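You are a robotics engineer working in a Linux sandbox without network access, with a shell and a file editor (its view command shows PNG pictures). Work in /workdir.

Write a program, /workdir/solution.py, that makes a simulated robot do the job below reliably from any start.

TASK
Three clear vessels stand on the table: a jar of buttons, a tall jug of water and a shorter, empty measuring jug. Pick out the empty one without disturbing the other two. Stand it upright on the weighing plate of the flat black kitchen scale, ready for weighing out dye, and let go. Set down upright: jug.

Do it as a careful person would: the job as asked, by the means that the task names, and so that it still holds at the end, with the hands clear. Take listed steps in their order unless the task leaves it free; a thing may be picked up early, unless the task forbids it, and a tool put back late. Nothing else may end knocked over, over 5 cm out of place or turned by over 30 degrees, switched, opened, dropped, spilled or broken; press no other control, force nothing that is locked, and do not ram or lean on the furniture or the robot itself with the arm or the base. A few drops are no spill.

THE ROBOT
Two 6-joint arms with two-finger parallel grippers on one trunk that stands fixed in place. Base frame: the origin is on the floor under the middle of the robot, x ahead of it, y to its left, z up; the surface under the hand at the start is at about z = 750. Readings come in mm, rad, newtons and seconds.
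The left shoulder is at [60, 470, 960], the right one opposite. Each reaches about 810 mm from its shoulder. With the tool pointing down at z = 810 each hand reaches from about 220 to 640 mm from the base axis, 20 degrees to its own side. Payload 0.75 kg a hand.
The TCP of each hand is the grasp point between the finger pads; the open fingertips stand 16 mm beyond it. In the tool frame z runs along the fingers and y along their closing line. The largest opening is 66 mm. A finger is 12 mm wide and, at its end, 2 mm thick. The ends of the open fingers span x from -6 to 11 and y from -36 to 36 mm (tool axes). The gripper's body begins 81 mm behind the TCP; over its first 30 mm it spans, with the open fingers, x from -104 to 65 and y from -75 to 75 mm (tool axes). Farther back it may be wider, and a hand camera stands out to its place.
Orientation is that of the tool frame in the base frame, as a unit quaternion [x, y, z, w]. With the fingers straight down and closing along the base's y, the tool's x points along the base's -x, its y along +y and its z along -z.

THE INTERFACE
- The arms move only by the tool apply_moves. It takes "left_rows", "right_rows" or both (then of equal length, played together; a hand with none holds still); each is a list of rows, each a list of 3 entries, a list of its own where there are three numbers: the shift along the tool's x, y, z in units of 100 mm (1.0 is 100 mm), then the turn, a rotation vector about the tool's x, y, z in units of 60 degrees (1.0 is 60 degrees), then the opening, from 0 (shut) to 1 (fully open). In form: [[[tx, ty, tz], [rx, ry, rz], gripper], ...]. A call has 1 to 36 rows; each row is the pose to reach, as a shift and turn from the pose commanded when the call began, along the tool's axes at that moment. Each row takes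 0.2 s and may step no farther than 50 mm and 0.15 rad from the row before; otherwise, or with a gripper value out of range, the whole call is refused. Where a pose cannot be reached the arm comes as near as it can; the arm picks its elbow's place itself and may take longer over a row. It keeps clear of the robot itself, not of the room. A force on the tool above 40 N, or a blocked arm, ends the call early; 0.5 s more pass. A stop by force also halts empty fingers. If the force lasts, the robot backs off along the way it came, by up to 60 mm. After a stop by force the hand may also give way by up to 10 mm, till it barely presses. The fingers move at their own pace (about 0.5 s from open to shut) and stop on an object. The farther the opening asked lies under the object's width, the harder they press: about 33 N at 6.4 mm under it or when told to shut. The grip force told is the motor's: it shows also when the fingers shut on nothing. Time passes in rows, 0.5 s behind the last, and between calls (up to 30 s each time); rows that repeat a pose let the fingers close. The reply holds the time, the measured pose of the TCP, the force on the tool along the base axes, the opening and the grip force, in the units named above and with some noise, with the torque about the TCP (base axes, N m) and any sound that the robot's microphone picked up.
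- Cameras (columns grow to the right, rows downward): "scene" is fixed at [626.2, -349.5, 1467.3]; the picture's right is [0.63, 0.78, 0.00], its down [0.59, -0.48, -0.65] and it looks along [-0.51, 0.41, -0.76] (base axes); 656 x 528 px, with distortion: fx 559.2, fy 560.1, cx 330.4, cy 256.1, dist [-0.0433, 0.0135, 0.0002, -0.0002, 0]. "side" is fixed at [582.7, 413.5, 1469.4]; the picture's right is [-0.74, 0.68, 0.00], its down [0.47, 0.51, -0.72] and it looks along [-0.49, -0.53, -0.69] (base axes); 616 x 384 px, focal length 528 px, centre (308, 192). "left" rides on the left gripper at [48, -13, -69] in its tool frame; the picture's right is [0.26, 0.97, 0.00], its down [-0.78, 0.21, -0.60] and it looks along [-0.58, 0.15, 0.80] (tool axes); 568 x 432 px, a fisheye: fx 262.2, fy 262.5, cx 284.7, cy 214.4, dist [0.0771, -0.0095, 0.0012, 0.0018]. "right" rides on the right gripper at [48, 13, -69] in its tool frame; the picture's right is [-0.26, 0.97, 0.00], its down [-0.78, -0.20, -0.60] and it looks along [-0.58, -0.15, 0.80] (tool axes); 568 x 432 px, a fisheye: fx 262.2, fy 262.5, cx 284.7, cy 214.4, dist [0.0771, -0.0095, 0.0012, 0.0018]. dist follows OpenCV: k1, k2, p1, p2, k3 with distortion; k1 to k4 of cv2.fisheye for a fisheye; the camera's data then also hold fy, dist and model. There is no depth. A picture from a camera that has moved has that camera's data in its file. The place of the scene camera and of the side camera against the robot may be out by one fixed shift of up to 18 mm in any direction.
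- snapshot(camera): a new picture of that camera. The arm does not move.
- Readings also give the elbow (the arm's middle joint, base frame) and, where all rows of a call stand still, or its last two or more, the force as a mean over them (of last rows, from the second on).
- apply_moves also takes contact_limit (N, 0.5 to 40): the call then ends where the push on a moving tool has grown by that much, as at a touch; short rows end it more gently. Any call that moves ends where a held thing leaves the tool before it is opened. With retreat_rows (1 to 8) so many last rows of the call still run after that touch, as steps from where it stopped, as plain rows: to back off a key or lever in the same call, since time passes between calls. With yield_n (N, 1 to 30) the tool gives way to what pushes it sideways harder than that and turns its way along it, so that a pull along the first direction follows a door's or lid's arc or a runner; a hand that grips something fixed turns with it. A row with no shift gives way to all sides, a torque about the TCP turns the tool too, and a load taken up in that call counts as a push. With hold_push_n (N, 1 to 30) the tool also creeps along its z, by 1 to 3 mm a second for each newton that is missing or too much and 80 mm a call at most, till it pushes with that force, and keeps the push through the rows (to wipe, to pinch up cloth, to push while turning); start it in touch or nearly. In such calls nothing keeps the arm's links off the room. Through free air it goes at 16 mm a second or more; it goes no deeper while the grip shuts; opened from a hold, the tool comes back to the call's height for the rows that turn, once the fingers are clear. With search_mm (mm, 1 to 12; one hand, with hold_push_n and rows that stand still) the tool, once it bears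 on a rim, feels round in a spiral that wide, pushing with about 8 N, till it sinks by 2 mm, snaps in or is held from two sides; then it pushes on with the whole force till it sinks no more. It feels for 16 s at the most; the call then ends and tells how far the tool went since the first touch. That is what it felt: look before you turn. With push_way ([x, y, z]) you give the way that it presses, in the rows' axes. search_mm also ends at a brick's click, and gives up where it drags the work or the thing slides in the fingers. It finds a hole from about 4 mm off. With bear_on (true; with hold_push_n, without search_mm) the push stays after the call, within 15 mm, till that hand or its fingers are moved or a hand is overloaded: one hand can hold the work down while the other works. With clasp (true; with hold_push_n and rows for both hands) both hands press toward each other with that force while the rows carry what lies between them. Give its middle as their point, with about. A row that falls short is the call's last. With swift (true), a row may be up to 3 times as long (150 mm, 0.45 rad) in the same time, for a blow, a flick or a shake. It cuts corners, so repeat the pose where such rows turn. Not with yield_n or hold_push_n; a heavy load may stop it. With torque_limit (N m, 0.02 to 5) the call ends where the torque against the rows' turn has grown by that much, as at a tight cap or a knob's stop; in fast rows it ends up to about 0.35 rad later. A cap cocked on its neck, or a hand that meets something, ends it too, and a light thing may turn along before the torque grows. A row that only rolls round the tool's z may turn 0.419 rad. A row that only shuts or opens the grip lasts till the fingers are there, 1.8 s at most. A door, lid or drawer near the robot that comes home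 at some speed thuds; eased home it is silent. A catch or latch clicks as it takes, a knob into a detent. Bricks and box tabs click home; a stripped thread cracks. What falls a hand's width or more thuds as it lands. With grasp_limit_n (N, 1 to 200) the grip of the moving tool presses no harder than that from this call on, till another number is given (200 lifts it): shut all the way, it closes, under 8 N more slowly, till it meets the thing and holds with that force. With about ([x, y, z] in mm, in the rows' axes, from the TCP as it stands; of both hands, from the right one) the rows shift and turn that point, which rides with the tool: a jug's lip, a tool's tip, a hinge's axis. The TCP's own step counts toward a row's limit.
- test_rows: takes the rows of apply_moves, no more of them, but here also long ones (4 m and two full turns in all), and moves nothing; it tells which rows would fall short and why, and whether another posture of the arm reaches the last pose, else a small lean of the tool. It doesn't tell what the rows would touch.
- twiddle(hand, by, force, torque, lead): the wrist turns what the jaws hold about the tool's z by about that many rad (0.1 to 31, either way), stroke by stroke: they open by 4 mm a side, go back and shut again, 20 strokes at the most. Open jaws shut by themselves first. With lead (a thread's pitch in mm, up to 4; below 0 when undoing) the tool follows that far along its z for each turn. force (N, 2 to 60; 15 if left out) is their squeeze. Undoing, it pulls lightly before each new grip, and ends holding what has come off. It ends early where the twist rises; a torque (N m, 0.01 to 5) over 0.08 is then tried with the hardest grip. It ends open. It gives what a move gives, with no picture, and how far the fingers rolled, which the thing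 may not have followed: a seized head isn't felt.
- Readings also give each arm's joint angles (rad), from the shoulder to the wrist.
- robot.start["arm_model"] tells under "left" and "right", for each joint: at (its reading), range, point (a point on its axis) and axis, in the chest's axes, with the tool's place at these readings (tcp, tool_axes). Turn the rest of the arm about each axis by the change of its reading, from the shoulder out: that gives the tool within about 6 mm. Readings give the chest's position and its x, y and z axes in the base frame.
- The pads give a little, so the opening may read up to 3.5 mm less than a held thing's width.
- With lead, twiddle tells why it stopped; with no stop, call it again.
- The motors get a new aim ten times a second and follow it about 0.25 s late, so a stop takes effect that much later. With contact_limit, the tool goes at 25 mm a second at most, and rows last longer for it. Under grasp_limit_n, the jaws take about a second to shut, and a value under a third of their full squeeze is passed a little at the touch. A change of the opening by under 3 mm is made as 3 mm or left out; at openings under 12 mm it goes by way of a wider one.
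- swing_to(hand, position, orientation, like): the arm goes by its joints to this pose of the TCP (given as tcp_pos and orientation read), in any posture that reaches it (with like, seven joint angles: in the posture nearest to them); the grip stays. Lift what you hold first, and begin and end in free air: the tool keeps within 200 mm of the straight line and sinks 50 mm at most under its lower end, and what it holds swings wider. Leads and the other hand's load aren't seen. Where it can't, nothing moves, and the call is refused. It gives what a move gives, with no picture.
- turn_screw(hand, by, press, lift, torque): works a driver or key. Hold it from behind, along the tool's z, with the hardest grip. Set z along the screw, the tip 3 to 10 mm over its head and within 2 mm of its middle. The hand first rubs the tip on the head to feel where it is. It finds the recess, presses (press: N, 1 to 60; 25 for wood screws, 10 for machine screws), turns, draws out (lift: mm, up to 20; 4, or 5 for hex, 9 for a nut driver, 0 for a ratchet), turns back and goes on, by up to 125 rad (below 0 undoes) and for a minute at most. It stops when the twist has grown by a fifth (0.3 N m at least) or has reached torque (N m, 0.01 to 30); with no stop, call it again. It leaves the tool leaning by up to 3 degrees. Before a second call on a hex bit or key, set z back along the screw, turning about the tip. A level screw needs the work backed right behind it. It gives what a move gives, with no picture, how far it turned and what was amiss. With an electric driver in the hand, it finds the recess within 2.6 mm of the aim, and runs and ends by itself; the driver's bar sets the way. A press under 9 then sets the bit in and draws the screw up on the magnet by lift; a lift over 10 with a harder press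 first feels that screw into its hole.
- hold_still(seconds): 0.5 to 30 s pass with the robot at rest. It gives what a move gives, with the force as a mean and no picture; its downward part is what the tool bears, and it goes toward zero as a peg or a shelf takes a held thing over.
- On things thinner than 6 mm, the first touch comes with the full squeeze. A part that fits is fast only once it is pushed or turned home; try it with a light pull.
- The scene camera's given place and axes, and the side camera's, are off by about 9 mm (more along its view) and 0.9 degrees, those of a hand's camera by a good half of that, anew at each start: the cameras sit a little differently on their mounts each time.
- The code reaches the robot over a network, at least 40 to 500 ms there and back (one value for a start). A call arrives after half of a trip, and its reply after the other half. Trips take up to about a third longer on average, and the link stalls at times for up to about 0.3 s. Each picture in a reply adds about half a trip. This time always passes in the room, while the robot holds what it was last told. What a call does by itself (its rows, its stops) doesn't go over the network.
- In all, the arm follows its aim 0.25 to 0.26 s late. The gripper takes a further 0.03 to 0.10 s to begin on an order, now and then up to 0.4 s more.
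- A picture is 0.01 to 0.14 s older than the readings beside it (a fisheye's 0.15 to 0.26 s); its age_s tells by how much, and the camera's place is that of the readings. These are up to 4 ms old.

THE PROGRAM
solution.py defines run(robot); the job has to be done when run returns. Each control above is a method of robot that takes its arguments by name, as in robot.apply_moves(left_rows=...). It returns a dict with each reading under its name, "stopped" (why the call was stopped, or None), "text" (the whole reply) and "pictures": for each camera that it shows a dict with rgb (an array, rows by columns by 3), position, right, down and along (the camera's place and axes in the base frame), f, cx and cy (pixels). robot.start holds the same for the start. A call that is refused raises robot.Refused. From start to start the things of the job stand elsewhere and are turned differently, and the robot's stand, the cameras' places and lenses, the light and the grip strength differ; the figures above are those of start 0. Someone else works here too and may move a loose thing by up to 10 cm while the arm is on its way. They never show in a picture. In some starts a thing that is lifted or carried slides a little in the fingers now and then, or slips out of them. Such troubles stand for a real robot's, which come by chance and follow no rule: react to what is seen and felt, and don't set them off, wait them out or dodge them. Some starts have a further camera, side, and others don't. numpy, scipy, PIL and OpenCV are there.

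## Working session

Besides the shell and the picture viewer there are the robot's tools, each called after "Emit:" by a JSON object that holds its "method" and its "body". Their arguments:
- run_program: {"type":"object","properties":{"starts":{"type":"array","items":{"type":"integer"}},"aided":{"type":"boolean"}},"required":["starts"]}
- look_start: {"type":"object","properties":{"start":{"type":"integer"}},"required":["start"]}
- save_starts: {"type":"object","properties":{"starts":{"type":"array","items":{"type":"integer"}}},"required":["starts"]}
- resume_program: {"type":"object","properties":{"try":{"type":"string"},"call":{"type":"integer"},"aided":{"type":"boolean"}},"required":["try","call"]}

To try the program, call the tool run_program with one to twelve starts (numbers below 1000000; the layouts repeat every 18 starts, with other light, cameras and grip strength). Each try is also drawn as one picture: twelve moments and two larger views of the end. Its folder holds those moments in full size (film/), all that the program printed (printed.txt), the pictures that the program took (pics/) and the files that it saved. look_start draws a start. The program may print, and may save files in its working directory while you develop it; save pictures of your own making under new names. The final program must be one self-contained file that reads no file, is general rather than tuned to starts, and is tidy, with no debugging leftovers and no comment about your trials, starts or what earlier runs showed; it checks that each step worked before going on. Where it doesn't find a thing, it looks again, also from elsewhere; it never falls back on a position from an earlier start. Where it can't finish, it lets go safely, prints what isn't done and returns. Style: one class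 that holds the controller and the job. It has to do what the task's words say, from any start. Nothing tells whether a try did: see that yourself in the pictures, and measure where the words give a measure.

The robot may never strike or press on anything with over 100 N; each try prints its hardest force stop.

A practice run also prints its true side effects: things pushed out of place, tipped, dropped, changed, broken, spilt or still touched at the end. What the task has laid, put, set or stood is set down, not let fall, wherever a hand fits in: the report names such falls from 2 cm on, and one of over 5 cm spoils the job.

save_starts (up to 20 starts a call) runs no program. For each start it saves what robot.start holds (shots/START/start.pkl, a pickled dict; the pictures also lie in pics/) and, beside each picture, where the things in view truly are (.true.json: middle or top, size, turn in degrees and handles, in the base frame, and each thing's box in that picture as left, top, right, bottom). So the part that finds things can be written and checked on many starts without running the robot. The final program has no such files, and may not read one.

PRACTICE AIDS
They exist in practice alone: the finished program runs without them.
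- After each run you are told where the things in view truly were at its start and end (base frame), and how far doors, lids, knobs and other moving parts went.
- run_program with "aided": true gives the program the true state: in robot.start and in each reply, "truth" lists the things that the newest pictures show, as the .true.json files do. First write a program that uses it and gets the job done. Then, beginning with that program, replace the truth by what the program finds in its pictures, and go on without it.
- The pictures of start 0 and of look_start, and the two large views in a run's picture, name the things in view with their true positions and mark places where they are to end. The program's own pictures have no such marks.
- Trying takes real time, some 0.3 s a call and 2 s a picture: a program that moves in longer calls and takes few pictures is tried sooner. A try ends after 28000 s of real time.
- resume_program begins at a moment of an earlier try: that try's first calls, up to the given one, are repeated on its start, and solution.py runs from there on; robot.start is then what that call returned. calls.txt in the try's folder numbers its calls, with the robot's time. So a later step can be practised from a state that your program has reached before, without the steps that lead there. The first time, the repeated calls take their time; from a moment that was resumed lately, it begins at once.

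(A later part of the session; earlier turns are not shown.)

View /workdir/v/a.png

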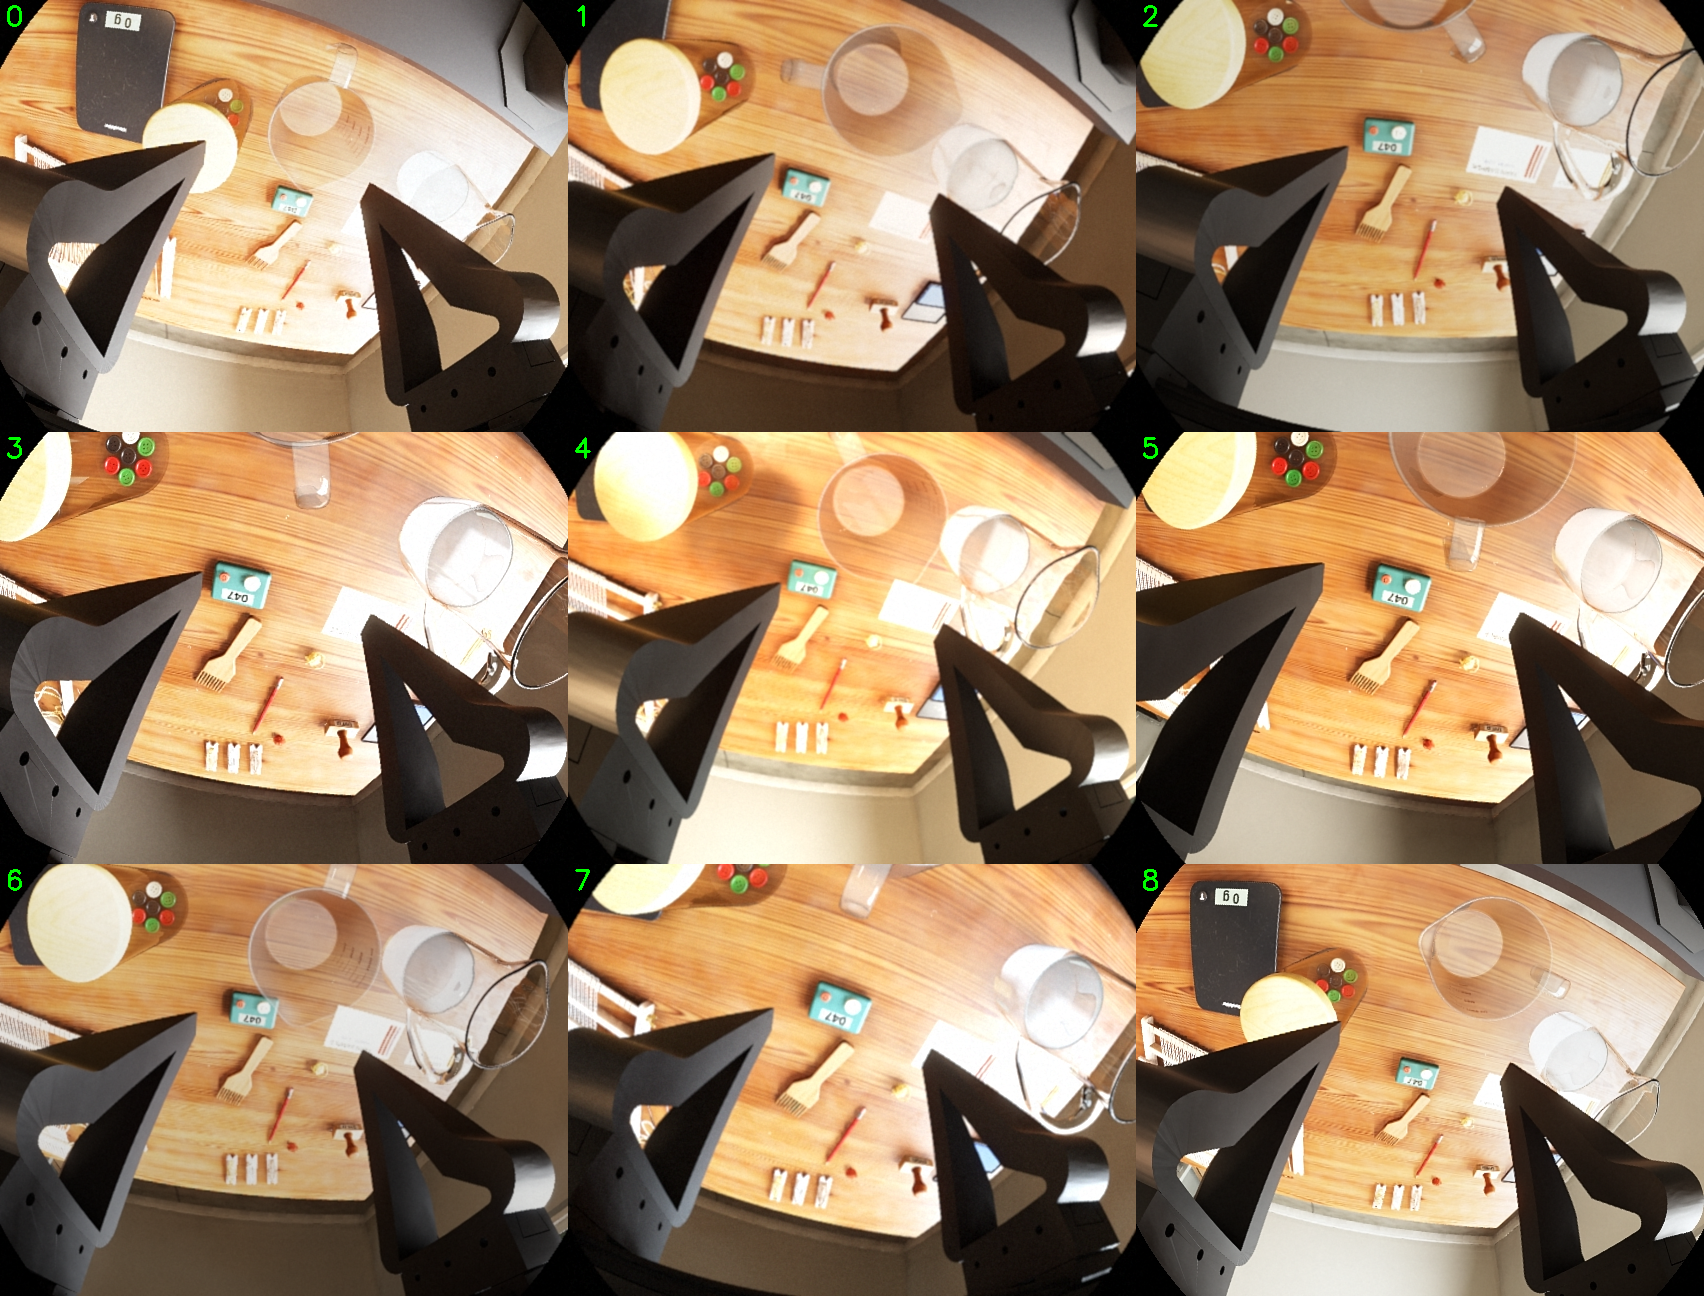

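View /workdir/v/c.png

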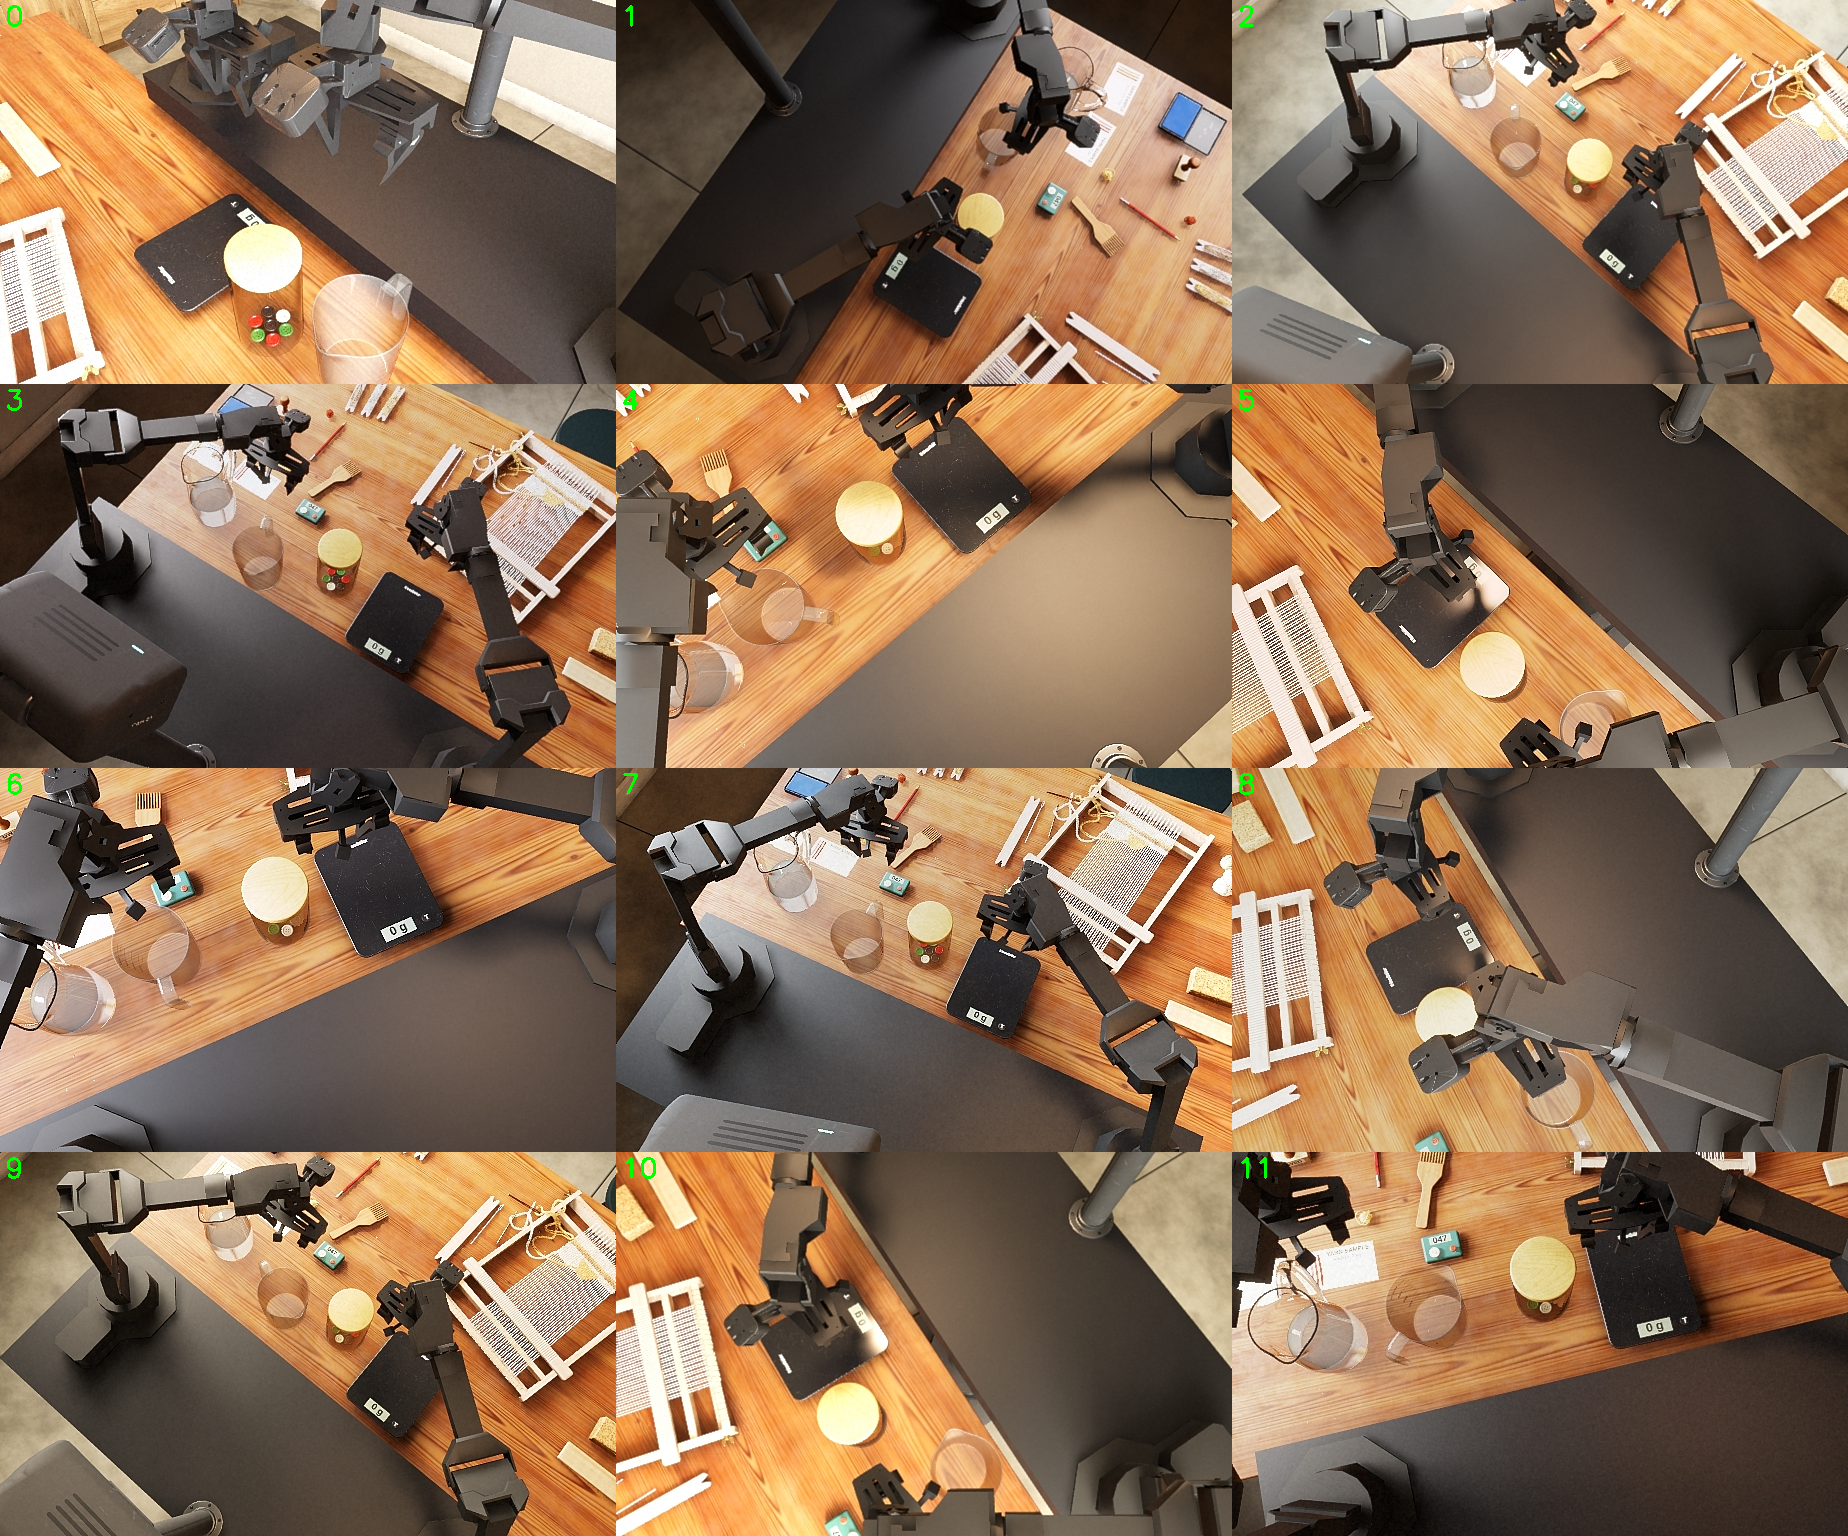

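```bash
cd /workdir; cat > crop.py <<'E'
import sys,pickle,cv2,json,numpy as np
ims=[]
for s,cam in [(10,'scene'),(4,'scene'),(14,'scene'),(2,'scene'),(8,'left'),(1,'left')]:
    d=pickle.load(open(f'shots/{s}/start.pkl','rb'))
    t=[t for t in json.load(open(f'shots/{s}/pics/000_{cam}.true.json'))['things'] if t['name']=='dye jug'][0]
    b=t['box'];cx=(b[0]+b[2])//2;cy=(b[1]+b[3])//2
    im=cv2.copyMakeBorder(d['pictures'][cam]['rgb'][:,:,::-1],100,100,100,100,0)
    ims.append(cv2.resize(im[cy:cy+200,cx:cx+200],None,fx=3,fy=3,interpolation=cv2.INTER_CUBIC))
cv2.imwrite('v/a.png',np.vstack([np.hstack(ims[:3]),np.hstack(ims[3:])]))
E
python3 crop.py; python3 - <<'E'
import pickle
for s in range(18):
    d=pickle.load(open(f'/workdir/shots/{s}/start.pkl','rb'))
    p=d['pictures']['left']
    from scipy.spatial.transform import Rotation as R
    import numpy as np
    r=R.from_quat(d['left_orientation']).as_matrix()
    print(s,p['rgb'].shape,p['f'],p['cx'],p['cy'],p.get('model'),p['dist'],np.round(r.T@(p['position']-d['left_tcp_pos']),1),np.round(r.T@p['along'],3),d['pictures']['scene']['rgb'].shape,d['pictures']['scene']['f'],d['pictures']['scene'].get('model'), d['left_orientation'])
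E
```

```text
0 (432, 568, 3) 262.2 284.7 214.4 fisheye [ 0.0771 -0.0095  0.0012  0.0018] [ 48.9 -13.5 -69.4] [-0.576  0.152  0.803] (528, 656, 3) 559.2 radial [0.0, 1.0, 0.005, -0.002]
1 (432, 568, 3) 262.2 284.7 214.4 fisheye [ 0.0771 -0.0095  0.0012  0.0018] [ 46.6 -13.6 -69.5] [-0.577  0.154  0.802] (528, 656, 3) 687.1 radial [0.001, 1.0, 0.004, -0.004]
2 (432, 568, 3) 262.2 284.7 214.4 fisheye [ 0.0771 -0.0095  0.0012  0.0018] [ 49.3 -12.1 -69.7] [-0.576  0.154  0.803] (528, 656, 3) 661.8 radial [0.001, 1.0, 0.003, -0.005]
3 (432, 568, 3) 262.2 284.7 214.4 fisheye [ 0.0771 -0.0095  0.0012  0.0018] [ 48.  -13.9 -69.4] [-0.576  0.155  0.802] (528, 656, 3) 649.2 radial [0.001, 1.0, 0.003, -0.003]
4 (432, 568, 3) 262.2 284.7 214.4 fisheye [ 0.0771 -0.0095  0.0012  0.0018] [ 49.  -13.2 -69.8] [-0.577  0.154  0.802] (528, 656, 3) 654.3 radial [0.001, 1.0, 0.004, -0.003]
5 (432, 568, 3) 262.2 284.7 214.4 fisheye [ 0.0771 -0.0095  0.0012  0.0018] [ 47.7 -11.4 -69.4] [-0.575  0.153  0.804] (528, 656, 3) 569.3 radial [0.0, 1.0, 0.003, -0.004]
6 (432, 568, 3) 262.2 284.7 214.4 fisheye [ 0.0771 -0.0095  0.0012  0.0018] [ 48.7 -13.5 -69.7] [-0.577  0.152  0.803] (528, 656, 3) 686.6 radial [0.0, 1.0, 0.005, -0.004]
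7 (432, 568, 3) 262.2 284.7 214.4 fisheye [ 0.0771 -0.0095  0.0012  0.0018] [ 46.2 -11.9 -69.9] [-0.577  0.152  0.803] (528, 656, 3) 687.1 radial [0.001, 1.0, 0.003, -0.005]
8 (432, 568, 3) 262.2 284.7 214.4 fisheye [ 0.0771 -0.0095  0.0012  0.0018] [ 48.3 -14.  -69.6] [-0.577  0.153  0.802] (528, 656, 3) 583.6 radial [0.0, 1.0, 0.004, -0.003]
9 (432, 568, 3) 262.2 284.7 214.4 fisheye [ 0.0771 -0.0095  0.0012  0.0018] [ 46.2 -12.5 -69.9] [-0.575  0.154  0.803] (528, 656, 3) 554.6 radial [0.001, 1.0, 0.003, -0.004]
10 (432, 568, 3) 262.2 284.7 214.4 fisheye [ 0.0771 -0.0095  0.0012  0.0018] [ 48.2 -11.5 -69.5] [-0.576  0.154  0.803] (528, 656, 3) 687.1 radial [0.001, 1.0, 0.003, -0.004]
11 (432, 568, 3) 262.2 284.7 214.4 fisheye [ 0.0771 -0.0095  0.0012  0.0018] [ 46.7 -12.  -69.8] [-0.578  0.154  0.802] (528, 656, 3) 687.1 radial [0.001, 1.0, 0.002, -0.005]
12 (432, 568, 3) 262.2 284.7 214.4 fisheye [ 0.0771 -0.0095  0.0012  0.0018] [ 49.1 -11.9 -69.8] [-0.577  0.153  0.802] (528, 656, 3) 687.1 radial [0.001, 1.0, 0.002, -0.004]
13 (432, 568, 3) 262.2 284.7 214.4 fisheye [ 0.0771 -0.0095  0.0012  0.0018] [ 47.2 -13.5 -69.7] [-0.577  0.153  0.802] (528, 656, 3) 568.2 radial [0.001, 1.0, 0.003, -0.004]
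14 (432, 568, 3) 262.2 284.7 214.4 fisheye [ 0.0771 -0.0095  0.0012  0.0018] [ 47.1 -14.2 -69.7] [-0.576  0.153  0.803] (528, 656, 3) 687.1 radial [0.001, 1.0, 0.003, -0.004]
15 (432, 568, 3) 262.2 284.7 214.4 fisheye [ 0.0771 -0.0095  0.0012  0.0018] [ 46.3 -12.6 -69.5] [-0.578  0.152  0.802] (528, 656, 3) 687.1 radial [0.0, 1.0, 0.004, -0.005]
16 (432, 568, 3) 262.2 284.7 214.4 fisheye [ 0.0771 -0.0095  0.0012  0.0018] [ 46.3 -12.7 -69.6] [-0.575  0.152  0.804] (528, 656, 3) 525.0 radial [0.0, 1.0, 0.003, -0.004]
17 (432, 568, 3) 262.2 284.7 214.4 fisheye [ 0.0771 -0.0095  0.0012  0.0018] [ 46.5 -12.2 -69.9] [-0.575  0.153  0.804] (528, 656, 3) 671.1 radial [0.001, 1.0, 0.003, -0.003]
```

View /workdir/v/a.png

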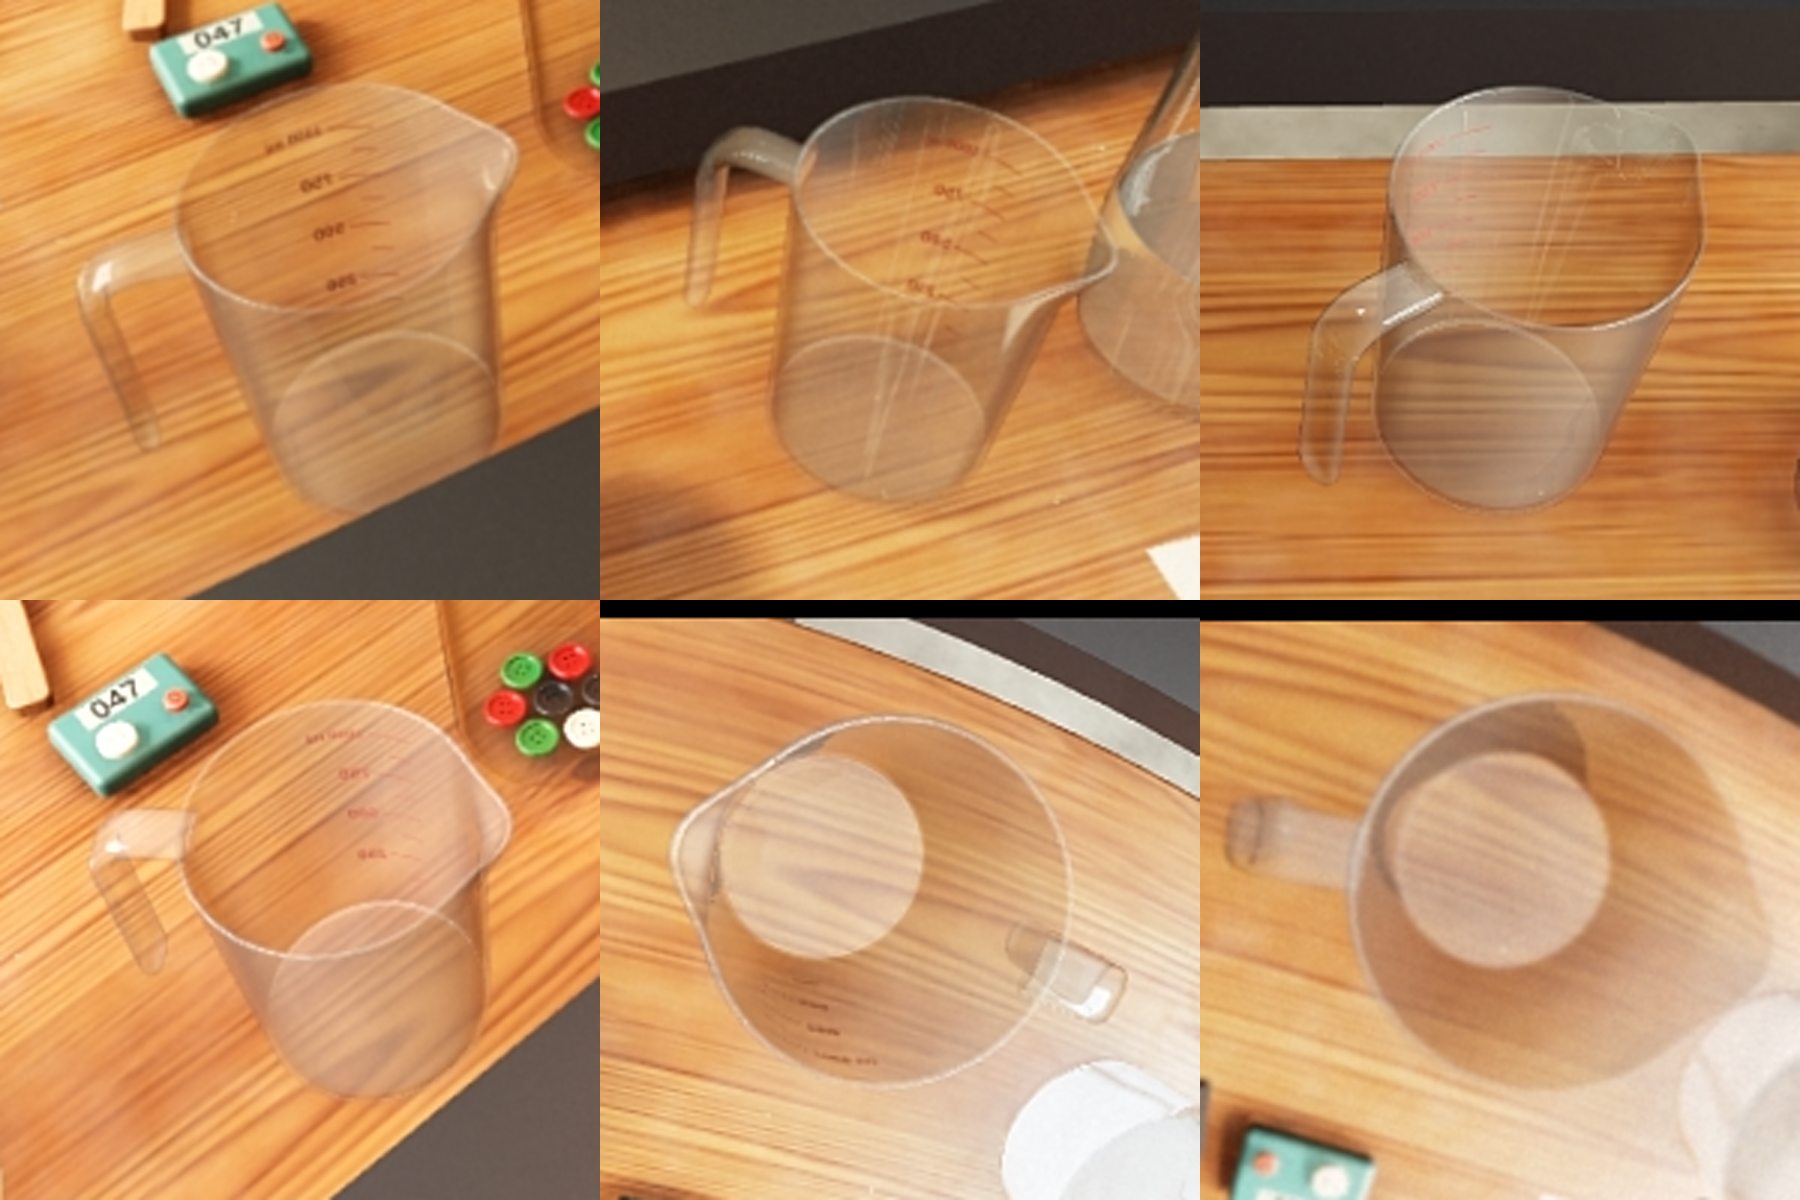

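```bash
cd /workdir; cat > solution.py <<'E'
import pickle, time
import numpy as np
from scipy.spatial.transform import Rotation as Rot

def frame(heading, tilt, lean=0.0):
    # heading: direction in which the tool leans forward (deg)
    base = Rot.from_quat([0,1,0,0])
    return Rot.from_euler('z',heading,degrees=True)*Rot.from_euler('x',lean,degrees=True)*Rot.from_euler('y',-tilt,degrees=True)*base

class X:
    def __init__(s,robot):
        s.r=robot; s.last=robot.start; s.log=[]
        s.cmd={h:(np.array(s.last[h+'_tcp_pos']),Rot.from_quat(s.last[h+'_orientation'])) for h in('left','right')}
        s.grip={'left':1.0,'right':1.0}
    def go(s,h,p,R,g=None,step=30,**k):
        p0,R0=s.cmd[h]; g=s.grip[h] if g is None else g
        d=R0.inv().apply(np.array(p)-p0); w=(R0.inv()*R).as_rotvec()
        n=int(max(1,np.ceil(np.linalg.norm(d)/step),np.ceil(np.linalg.norm(w)/0.12)))
        rows=[[list(d*i/n/100),list(w*i/n/(np.pi/3)),g] for i in range(1,n+1)]
        rows+= [rows[-1]]
        t=time.time()
        o=s.r.apply_moves(**{h+'_rows':rows},**k)
        s.cmd[h]=(np.array(p,float),R); s.grip[h]=g; s.last=o
        e=np.array(o[h+'_tcp_pos'])-p; er=(Rot.from_quat(o[h+'_orientation'])*R.inv()).as_rotvec(degrees=True)
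        print(h,'go',np.round(p),'err',e.round(1),er.round(1),'F',o[h+'_wrist_force'],'q',o[h+'_joint angles'],o['stopped'],list(o.get('pictures',{})),'t',o['time'],round(time.time()-t,1))
        return o
    def snap(s,c):
        o=s.r.snapshot(camera=c); s.log.append((c,o,s.last)); return o

def run(robot):
    x=X(robot)
    T={t['name']:t for t in robot.start['truth']} if isinstance(robot.start['truth'],list) else robot.start['truth']
    print(T.keys())
    j=np.array(T['dye jug']['centre'])
    p,R=x.cmd['left']
    o=x.go('left',[p[0],p[1],1100],R)
    print(o['text']); print(o.keys())
    x.go('right',[300,-330,1100],frame(0,0))
    o=x.snap('scene'); print(o['text'][:600],o.keys())
    for pos,hd,tl in [((260,230,1100),0,0),((300,230,1130),0,-25),((340,230,1100),0,-35),((j[0]+20,j[1],1020),0,-30),((j[0]-40,j[1]-40,1020),-45,0),((j[0]-40,j[1]-40,980),-45,0),((j[0]-40,j[1]-40,1020),-45,35),((j[0]-40,j[1]-40,960),-45,35),((300,100,1100),-45,0),((290,-20,1050),-60,0),((290,-100,1000),-80,35)]:
        x.go('left',pos,frame(hd,tl)); x.snap('left')
    x.snap('scene')
    pickle.dump(x.log,open('log.pkl','wb'))
E
```

```text
(no output)
```

Emit:
{"method": "run_program", "body": {"starts": [0], "aided": true}}

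```text
start 0: the program ran to its end; ended at 26 s after 26 calls; force stops 0; side effects: none; picture: runs/002_start0/film.png
truly, at the start (base frame, mm): dye jug middle [281.0, 172.0, 822.0], turned -177.0 degrees; kitchen scale pan top [338.0, -140.0, 768.0], turned -90.0 degrees; lid middle [340.0, 40.0, 917.0], turned -90.0 degrees; button jar middle [340.0, 40.0, 832.0], turned -90.0 degrees; kitchen scale middle [320.0, -140.0, 759.0], turned -90.0 degrees; kitchen scale tare button middle [234.0, -195.0, 769.0], slid to -0.0 (shut 0.0, open 2.0); button middle [328.0, 19.0, 757.0], turned -160.0 degrees; button middle [352.0, 19.0, 757.0], turned -110.0 degrees; button middle [316.0, 40.0, 757.0], turned 150.0 degrees; button middle [340.0, 40.0, 757.0], turned 0.0 degrees; button middle [328.0, 61.0, 757.0], turned 100.0 degrees; button middle [365.0, 40.0, 757.0], turned -60.0 degrees; button middle [352.0, 61.0, 757.0], turned 50.0 degrees; row counter reset key middle [459.0, 180.0, 771.0], slid to -0.0 (shut 0.0, open 2.0); row counter count key middle [459.0, 214.0, 771.0], slid to -0.0 (shut 0.0, open 2.0); row counter middle [470.0, 200.0, 759.0], turned -90.0 degrees
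truly, at the end (base frame, mm): dye jug middle [370.0, 197.0, 822.0], turned -178.0 degrees; kitchen scale pan top [338.0, -140.0, 768.0], turned -90.0 degrees; lid middle [340.0, 40.0, 917.0], turned -90.0 degrees; button jar middle [340.0, 40.0, 832.0], turned -90.0 degrees; kitchen scale middle [320.0, -140.0, 759.0], turned -90.0 degrees; kitchen scale tare button middle [234.0, -195.0, 769.0], slid to -0.0 (shut 0.0, open 2.0); button middle [328.0, 19.0, 757.0], turned -160.0 degrees; button middle [352.0, 19.0, 757.0], turned -110.0 degrees; button middle [316.0, 40.0, 757.0], turned 150.0 degrees; button middle [340.0, 40.0, 757.0], turned 0.0 degrees; button middle [365.0, 40.0, 757.0], turned -60.0 degrees; button middle [328.0, 61.0, 757.0], turned 100.0 degrees; button middle [352.0, 61.0, 757.0], turned 50.0 degrees; warp beam middle [533.0, -238.0, 764.0], turned to -0.0 degrees (shut 0.0, open -14.0); warp beam wing nut middle [576.0, -69.0, 764.0], turned to 0.0 degrees (shut 0.0, open 180.0); row counter reset key middle [459.0, 180.0, 771.0], slid to -0.0 (shut 0.0, open 2.0)
truly, parts that move: kitchen scale tare button slides from 0 (shut) to 2 (open) mm: -0 at the start, -0 to -0 on the way, -0 at the end; row counter reset key slides from 0 (shut) to 2 (open) mm: -0 at the start, -0 to -0 on the way, -0 at the end; row counter count key slides from 0 (shut) to 2 (open) mm: -0 at the start, -0 to -0 on the way, -0 at the end; warp beam turns from 0 (shut) to -14 (open) degrees: -0 at the start, -0 to -0 on the way, -0 at the end; warp beam wing nut turns from 0 (shut) to 180 (open) degrees: 0 at the start, 0 to 0 on the way, 0 at the end
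 allow a turn about the tool's z of: [4.014, -1.92]
chest position: [-0.1, 0.2, 960.2]
chest axes: [[1.0, 0.0, 0.0], [0.0, 1.0, 0.0], [0.0, 0.0, 1.0]]
dict_keys(['stopped', 'text', 'time', 'left_tcp_pos', 'left_orientation', 'left_wrist_force', 'left_ft_torque', 'left_width', 'left_grasp_force', 'left_joint angles', 'left_elbow', 'right_tcp_pos', 'right_orientation', 'right_wrist_force', 'right_ft_torque', 'right_width', 'right_grasp_force', 'right_joint angles', 'right_elbow', "left joints allow a turn about the tool's z of", 'chest position', 'chest axes', 'truth', 'pictures'])
right go [ 300 -330 1100] err [ 3.8  2.  -1.6] [ 0.1  0.5 -0.3] F [11.4, 9.3, 7.1] q [0.524, -0.244, 0.0, 1.707, 0.005, 1.686, 0.529] None [] t 3.5 2.5
taken dict_keys(['stopped', 'text', 'taken', 'truth', 'pictures'])
left go [ 260  230 1100] err [ 0.8 -1.  -3.5] [0.5 0.6 0.2] F [9.4, -12.2, 8.3] q [0.874, -0.138, 0.0, 1.606, 0.003, 1.686, 0.878] None [] t 5.4 1.5
left go [ 300  230 1130] err [-2.   2.1  0.8] [-0.5 -0.5 -0.1] F [-15.3, 10.3, -13.3] q [0.635, 0.157, 0.0, 1.194, 0.298, 2.119, 0.745] None [] t 7.2 1.8
left go [ 340  230 1100] err [-11.6   1.5   7.5] [-0.6 -2.8  0.3] F [-18.2, 10.0, -11.0] q [0.564, 0.307, 0.0, 1.101, 0.368, 2.185, 0.709] None [] t 8.5 1.0
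left go [ 301.  172. 1020.] err [-5.  -0.4  1.8] [ 0.1 -1.5 -0.1] F [13.0, -9.4, 5.0] q [0.733, 0.307, 0.0, 1.365, 0.337, 1.84, 0.759] None [] t 10.4 1.6
left go [ 241.  132. 1020.] err [-5.  -1.7 -4.9] [ 0.7 -1.8  0.4] F [8.4, -15.6, 4.7] q [1.11, 0.086, 0.0, 1.618, -0.033, 1.438, 0.337] None [] t 13.1 2.5
left go [241. 132. 980.] err [-5.  -1.6  4.5] [-0.7 -2.6  0.2] F [3.1, -4.4, 5.9] q [1.11, 0.084, 0.0, 1.721, -0.035, 1.306, 0.337] None [] t 14.5 1.1
left go [ 241.  132. 1020.] err [-5.6 -1.  -2.2] [ 0.7 -2.2  0.2] F [5.3, -13.8, 4.3] q [1.244, -0.237, 0.0, 2.1, -0.431, 0.761, 0.686] None [] t 16.8 1.6
left go [241. 132. 960.] err [-4.5 -0.1  8.8] [-0.8 -2.8 -0.2] F [-0.5, -2.4, 8.3] q [1.239, -0.185, 0.0, 2.238, -0.56, 0.564, 0.841] None [] t 18.5 1.2
left go [ 300  100 1100] err [-11.8   1.6   5.6] [-0.5 -2.7  0.1] F [-10.5, 17.1, -12.5] q [1.031, 0.264, 0.0, 1.07, -0.035, 1.778, 0.241] None [] t 20.8 2.7
left go [ 290  -20 1050] err [-5.3  8.5  9.5] [-0.4 -2.7  1.4] F [-3.8, 8.3, -2.0] q [1.148, 0.836, 0.0, 0.241, -0.044, 2.04, 0.105] None [] t 22.9 2.8
left go [ 290 -100 1000] err [ -4.5   8.3 -13. ] [ 2.  -1.7  1.1] F [9.9, -24.9, 2.7] q [1.159, 0.513, 0.0, 1.185, 0.119, 0.869, -0.279] None [] t 25.2 3.0
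```

```bash
cd /workdir; ls runs/002_start0 runs/002_start0/*/; head -30 runs/002_start0/printed.txt; cat runs/002_start0/calls.txt | cut -c1-150 | head -8; python3 - <<'E'
import pickle,glob,cv2,numpy as np
f=glob.glob('/workdir/runs/002_start0/**/log.pkl',recursive=True)[0]
L=pickle.load(open(f,'rb'))
ims=[]
for c,o,last in L:
    j=[t for t in o['truth'] if t['name']=='dye jug']
    print(c,last['time'],j[0]['centre'] if j else None, list(o['pictures']))
    if c=='left': ims.append(o['pictures'][c]['rgb'][:,:,::-1])
ims.append(cv2.resize(L[-1][1]['pictures']['scene']['rgb'][:,:,::-1],(568,432)))
cv2.imwrite('/workdir/v/a.png',np.vstack([np.hstack(ims[i:i+3]) for i in range(0,12,3)]))
E
```

```text
runs/002_start0:
calls.txt
film
film.png
log.pkl
pics
printed.txt
solution.py

runs/002_start0/film/:
00_0s.png
01_4s.png
02_4s.png
03_9s.png
04_9s.png
05_15s.png
06_15s.png
07_21s.png
08_21s.png
09_26s.png
10_26s.png
11_26s.png

runs/002_start0/pics/:
000_left.json
000_left.png
000_right.json
000_right.png
000_scene.json
000_scene.png
000_side.json
000_side.png
003_scene.json
003_scene.png
005_left.json
005_left.png
007_left.json
007_left.png
009_left.json
009_left.png
012_left.json
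012_left.png
014_left.json
014_left.png
017_left.json
017_left.png
019_left.json
019_left.png
021_left.json
021_left.png
024_left.json
024_left.png
026_left.json
026_left.png
028_left.json
028_left.png
029_scene.json
029_scene.png
dict_keys(['dye jug', 'kitchen scale pan', 'lid', 'button jar', 'kitchen scale', 'kitchen scale tare button', 'button', 'row counter reset key', 'row counter count key', 'row counter'])
left go [ 265.  120. 1100.] err [-0.6  1.1 -0.6] [-0.1  0.   0. ] F [-7.4, 13.5, -10.8] q [1.042, 0.178, 0.0, 1.21, 0.0, 1.765, 1.042] None [] t 1.0 1.0
time: 1.0
left_tcp_pos: [264.3, 120.7, 1099.4]
left_orientation: [0.0, 1.0, 0.004, -0.002]
left_wrist_force: [-7.4, 13.5, -10.8]
left_ft_torque: [-0.37, -0.31, 0.02]
left_width: 66.0
left_grasp_force: 0.1
left_joint angles: [1.042, 0.178, 0.0, 1.21, 0.0, 1.765, 1.042]
left_elbow: [115.9, 373.1, 1245.0]
right_tcp_pos: [271.6, -102.6, 1066.5]
right_orientation: [0.0, 1.0, -0.006, -0.001]
right_wrist_force: [-3.8, -7.5, -5.5]
right_ft_torque: [0.38, -0.12, 0.03]
right_width: 66.0
right_grasp_force: 0.1
right_joint angles: [1.051, 0.234, 0.0, 1.241, -0.003, 1.677, 1.049]
right_elbow: [123.9, -359.0, 1238.0]
left joints allow a turn about the tool's z of: [4.014, -1.92]
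chest position: [-0.1, 0.2, 960.2]
chest axes: [[1.0, 0.0, 0.0], [0.0, 1.0, 0.0], [0.0, 0.0, 1.0]]
dict_keys(['stopped', 'text', 'time', 'left_tcp_pos', 'left_orientation', 'left_wrist_force', 'left_ft_torque', 'left_width', 'left_grasp_force', 'left_joint angles', 'left_elbow', 'right_tcp_pos', 'right_orientation', 'right_wrist_force', 'right_ft_torque', 'right_width', 'right_grasp_force', 'right_joint angles', 'right_elbow', "left joints allow a turn about the tool's z of", 'chest position', 'chest axes', 'truth', 'pictures'])
right go [ 300 -330 1100] err [ 3.8  2.  -1.6] [ 0.1  0.5 -0.3] F [11.4, 9.3, 7.1] q [0.524, -0.244, 0.0, 1.707, 0.005, 1.686, 0.529] None [] t 3.5 2.5
taken dict_keys(['stopped', 'text', 'taken', 'truth', 'pictures'])
left go [ 260  230 1100] err [ 0.8 -1.  -3.5] [0.5 0.6 0.2] F [9.4, -12.2, 8.3] q [0.874, -0.138, 0.0, 1.606, 0.003, 1.686, 0.878] None [] t 5.4 1.5
left go [ 300  230 1130] err [-2.   2.1  0.8] [-0.5 -0.5 -0.1] F [-15.3, 10.3, -13.3] q [0.635, 0.157, 0.0, 1.194, 0.298, 2.119, 0.745] None [] t 7.2 1.8
left go [ 340  230 1100] err [-11.6   1.5   7.5] [-0.6 -2.8  0.3] F [-18.2, 10.0, -11.0] q [0.564, 0.307, 0.0, 1.101, 0.368, 2.185, 0.709] None [] t 8.5 1.0
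left go [ 301.  172. 1020.] err [-5.  -0.4  1.8] [ 0.1 -1.5 -0.1] F [13.0, -9.4, 5.0] q [0.733, 0.307, 0.0, 1.365, 0.337, 1.84, 0.759] None [] t 10.4 1.6
left go [ 241.  132. 1020.] err [-5.  -1.7 -4.9] [ 0.7 -1.8  0.4] F [8.4, -15.6, 4.7] q [1.11, 0.086, 0.0, 1.618, -0.033, 1.438, 0.337] None [] t 13.1 2.5
1 1.0 s apply_moves
2 3.5 s apply_moves
3 3.6 s snapshot
4 5.4 s apply_moves
5 5.5 s snapshot
6 7.2 s apply_moves
7 7.4 s snapshot
8 8.5 s apply_moves
scene 3.5 [281.0, 172.0, 822.0] ['scene']
left 5.4 [281.0, 172.0, 822.0] ['left']
left 7.2 [281.0, 172.0, 822.0] ['left']
left 8.5 [281.0, 172.0, 822.0] ['left']
left 10.4 [281.0, 172.0, 822.0] ['left']
left 13.1 [281.0, 172.0, 822.0] ['left']
left 14.5 [281.0, 172.0, 822.0] ['left']
left 16.8 [281.0, 172.0, 822.0] ['left']
left 18.5 [338.0, 188.0, 822.0] ['left']
left 20.8 [370.0, 197.0, 822.0] ['left']
left 22.9 [370.0, 197.0, 822.0] ['left']
left 25.2 [370.0, 197.0, 822.0] ['left']
scene 25.2 [370.0, 197.0, 822.0] ['scene']
```

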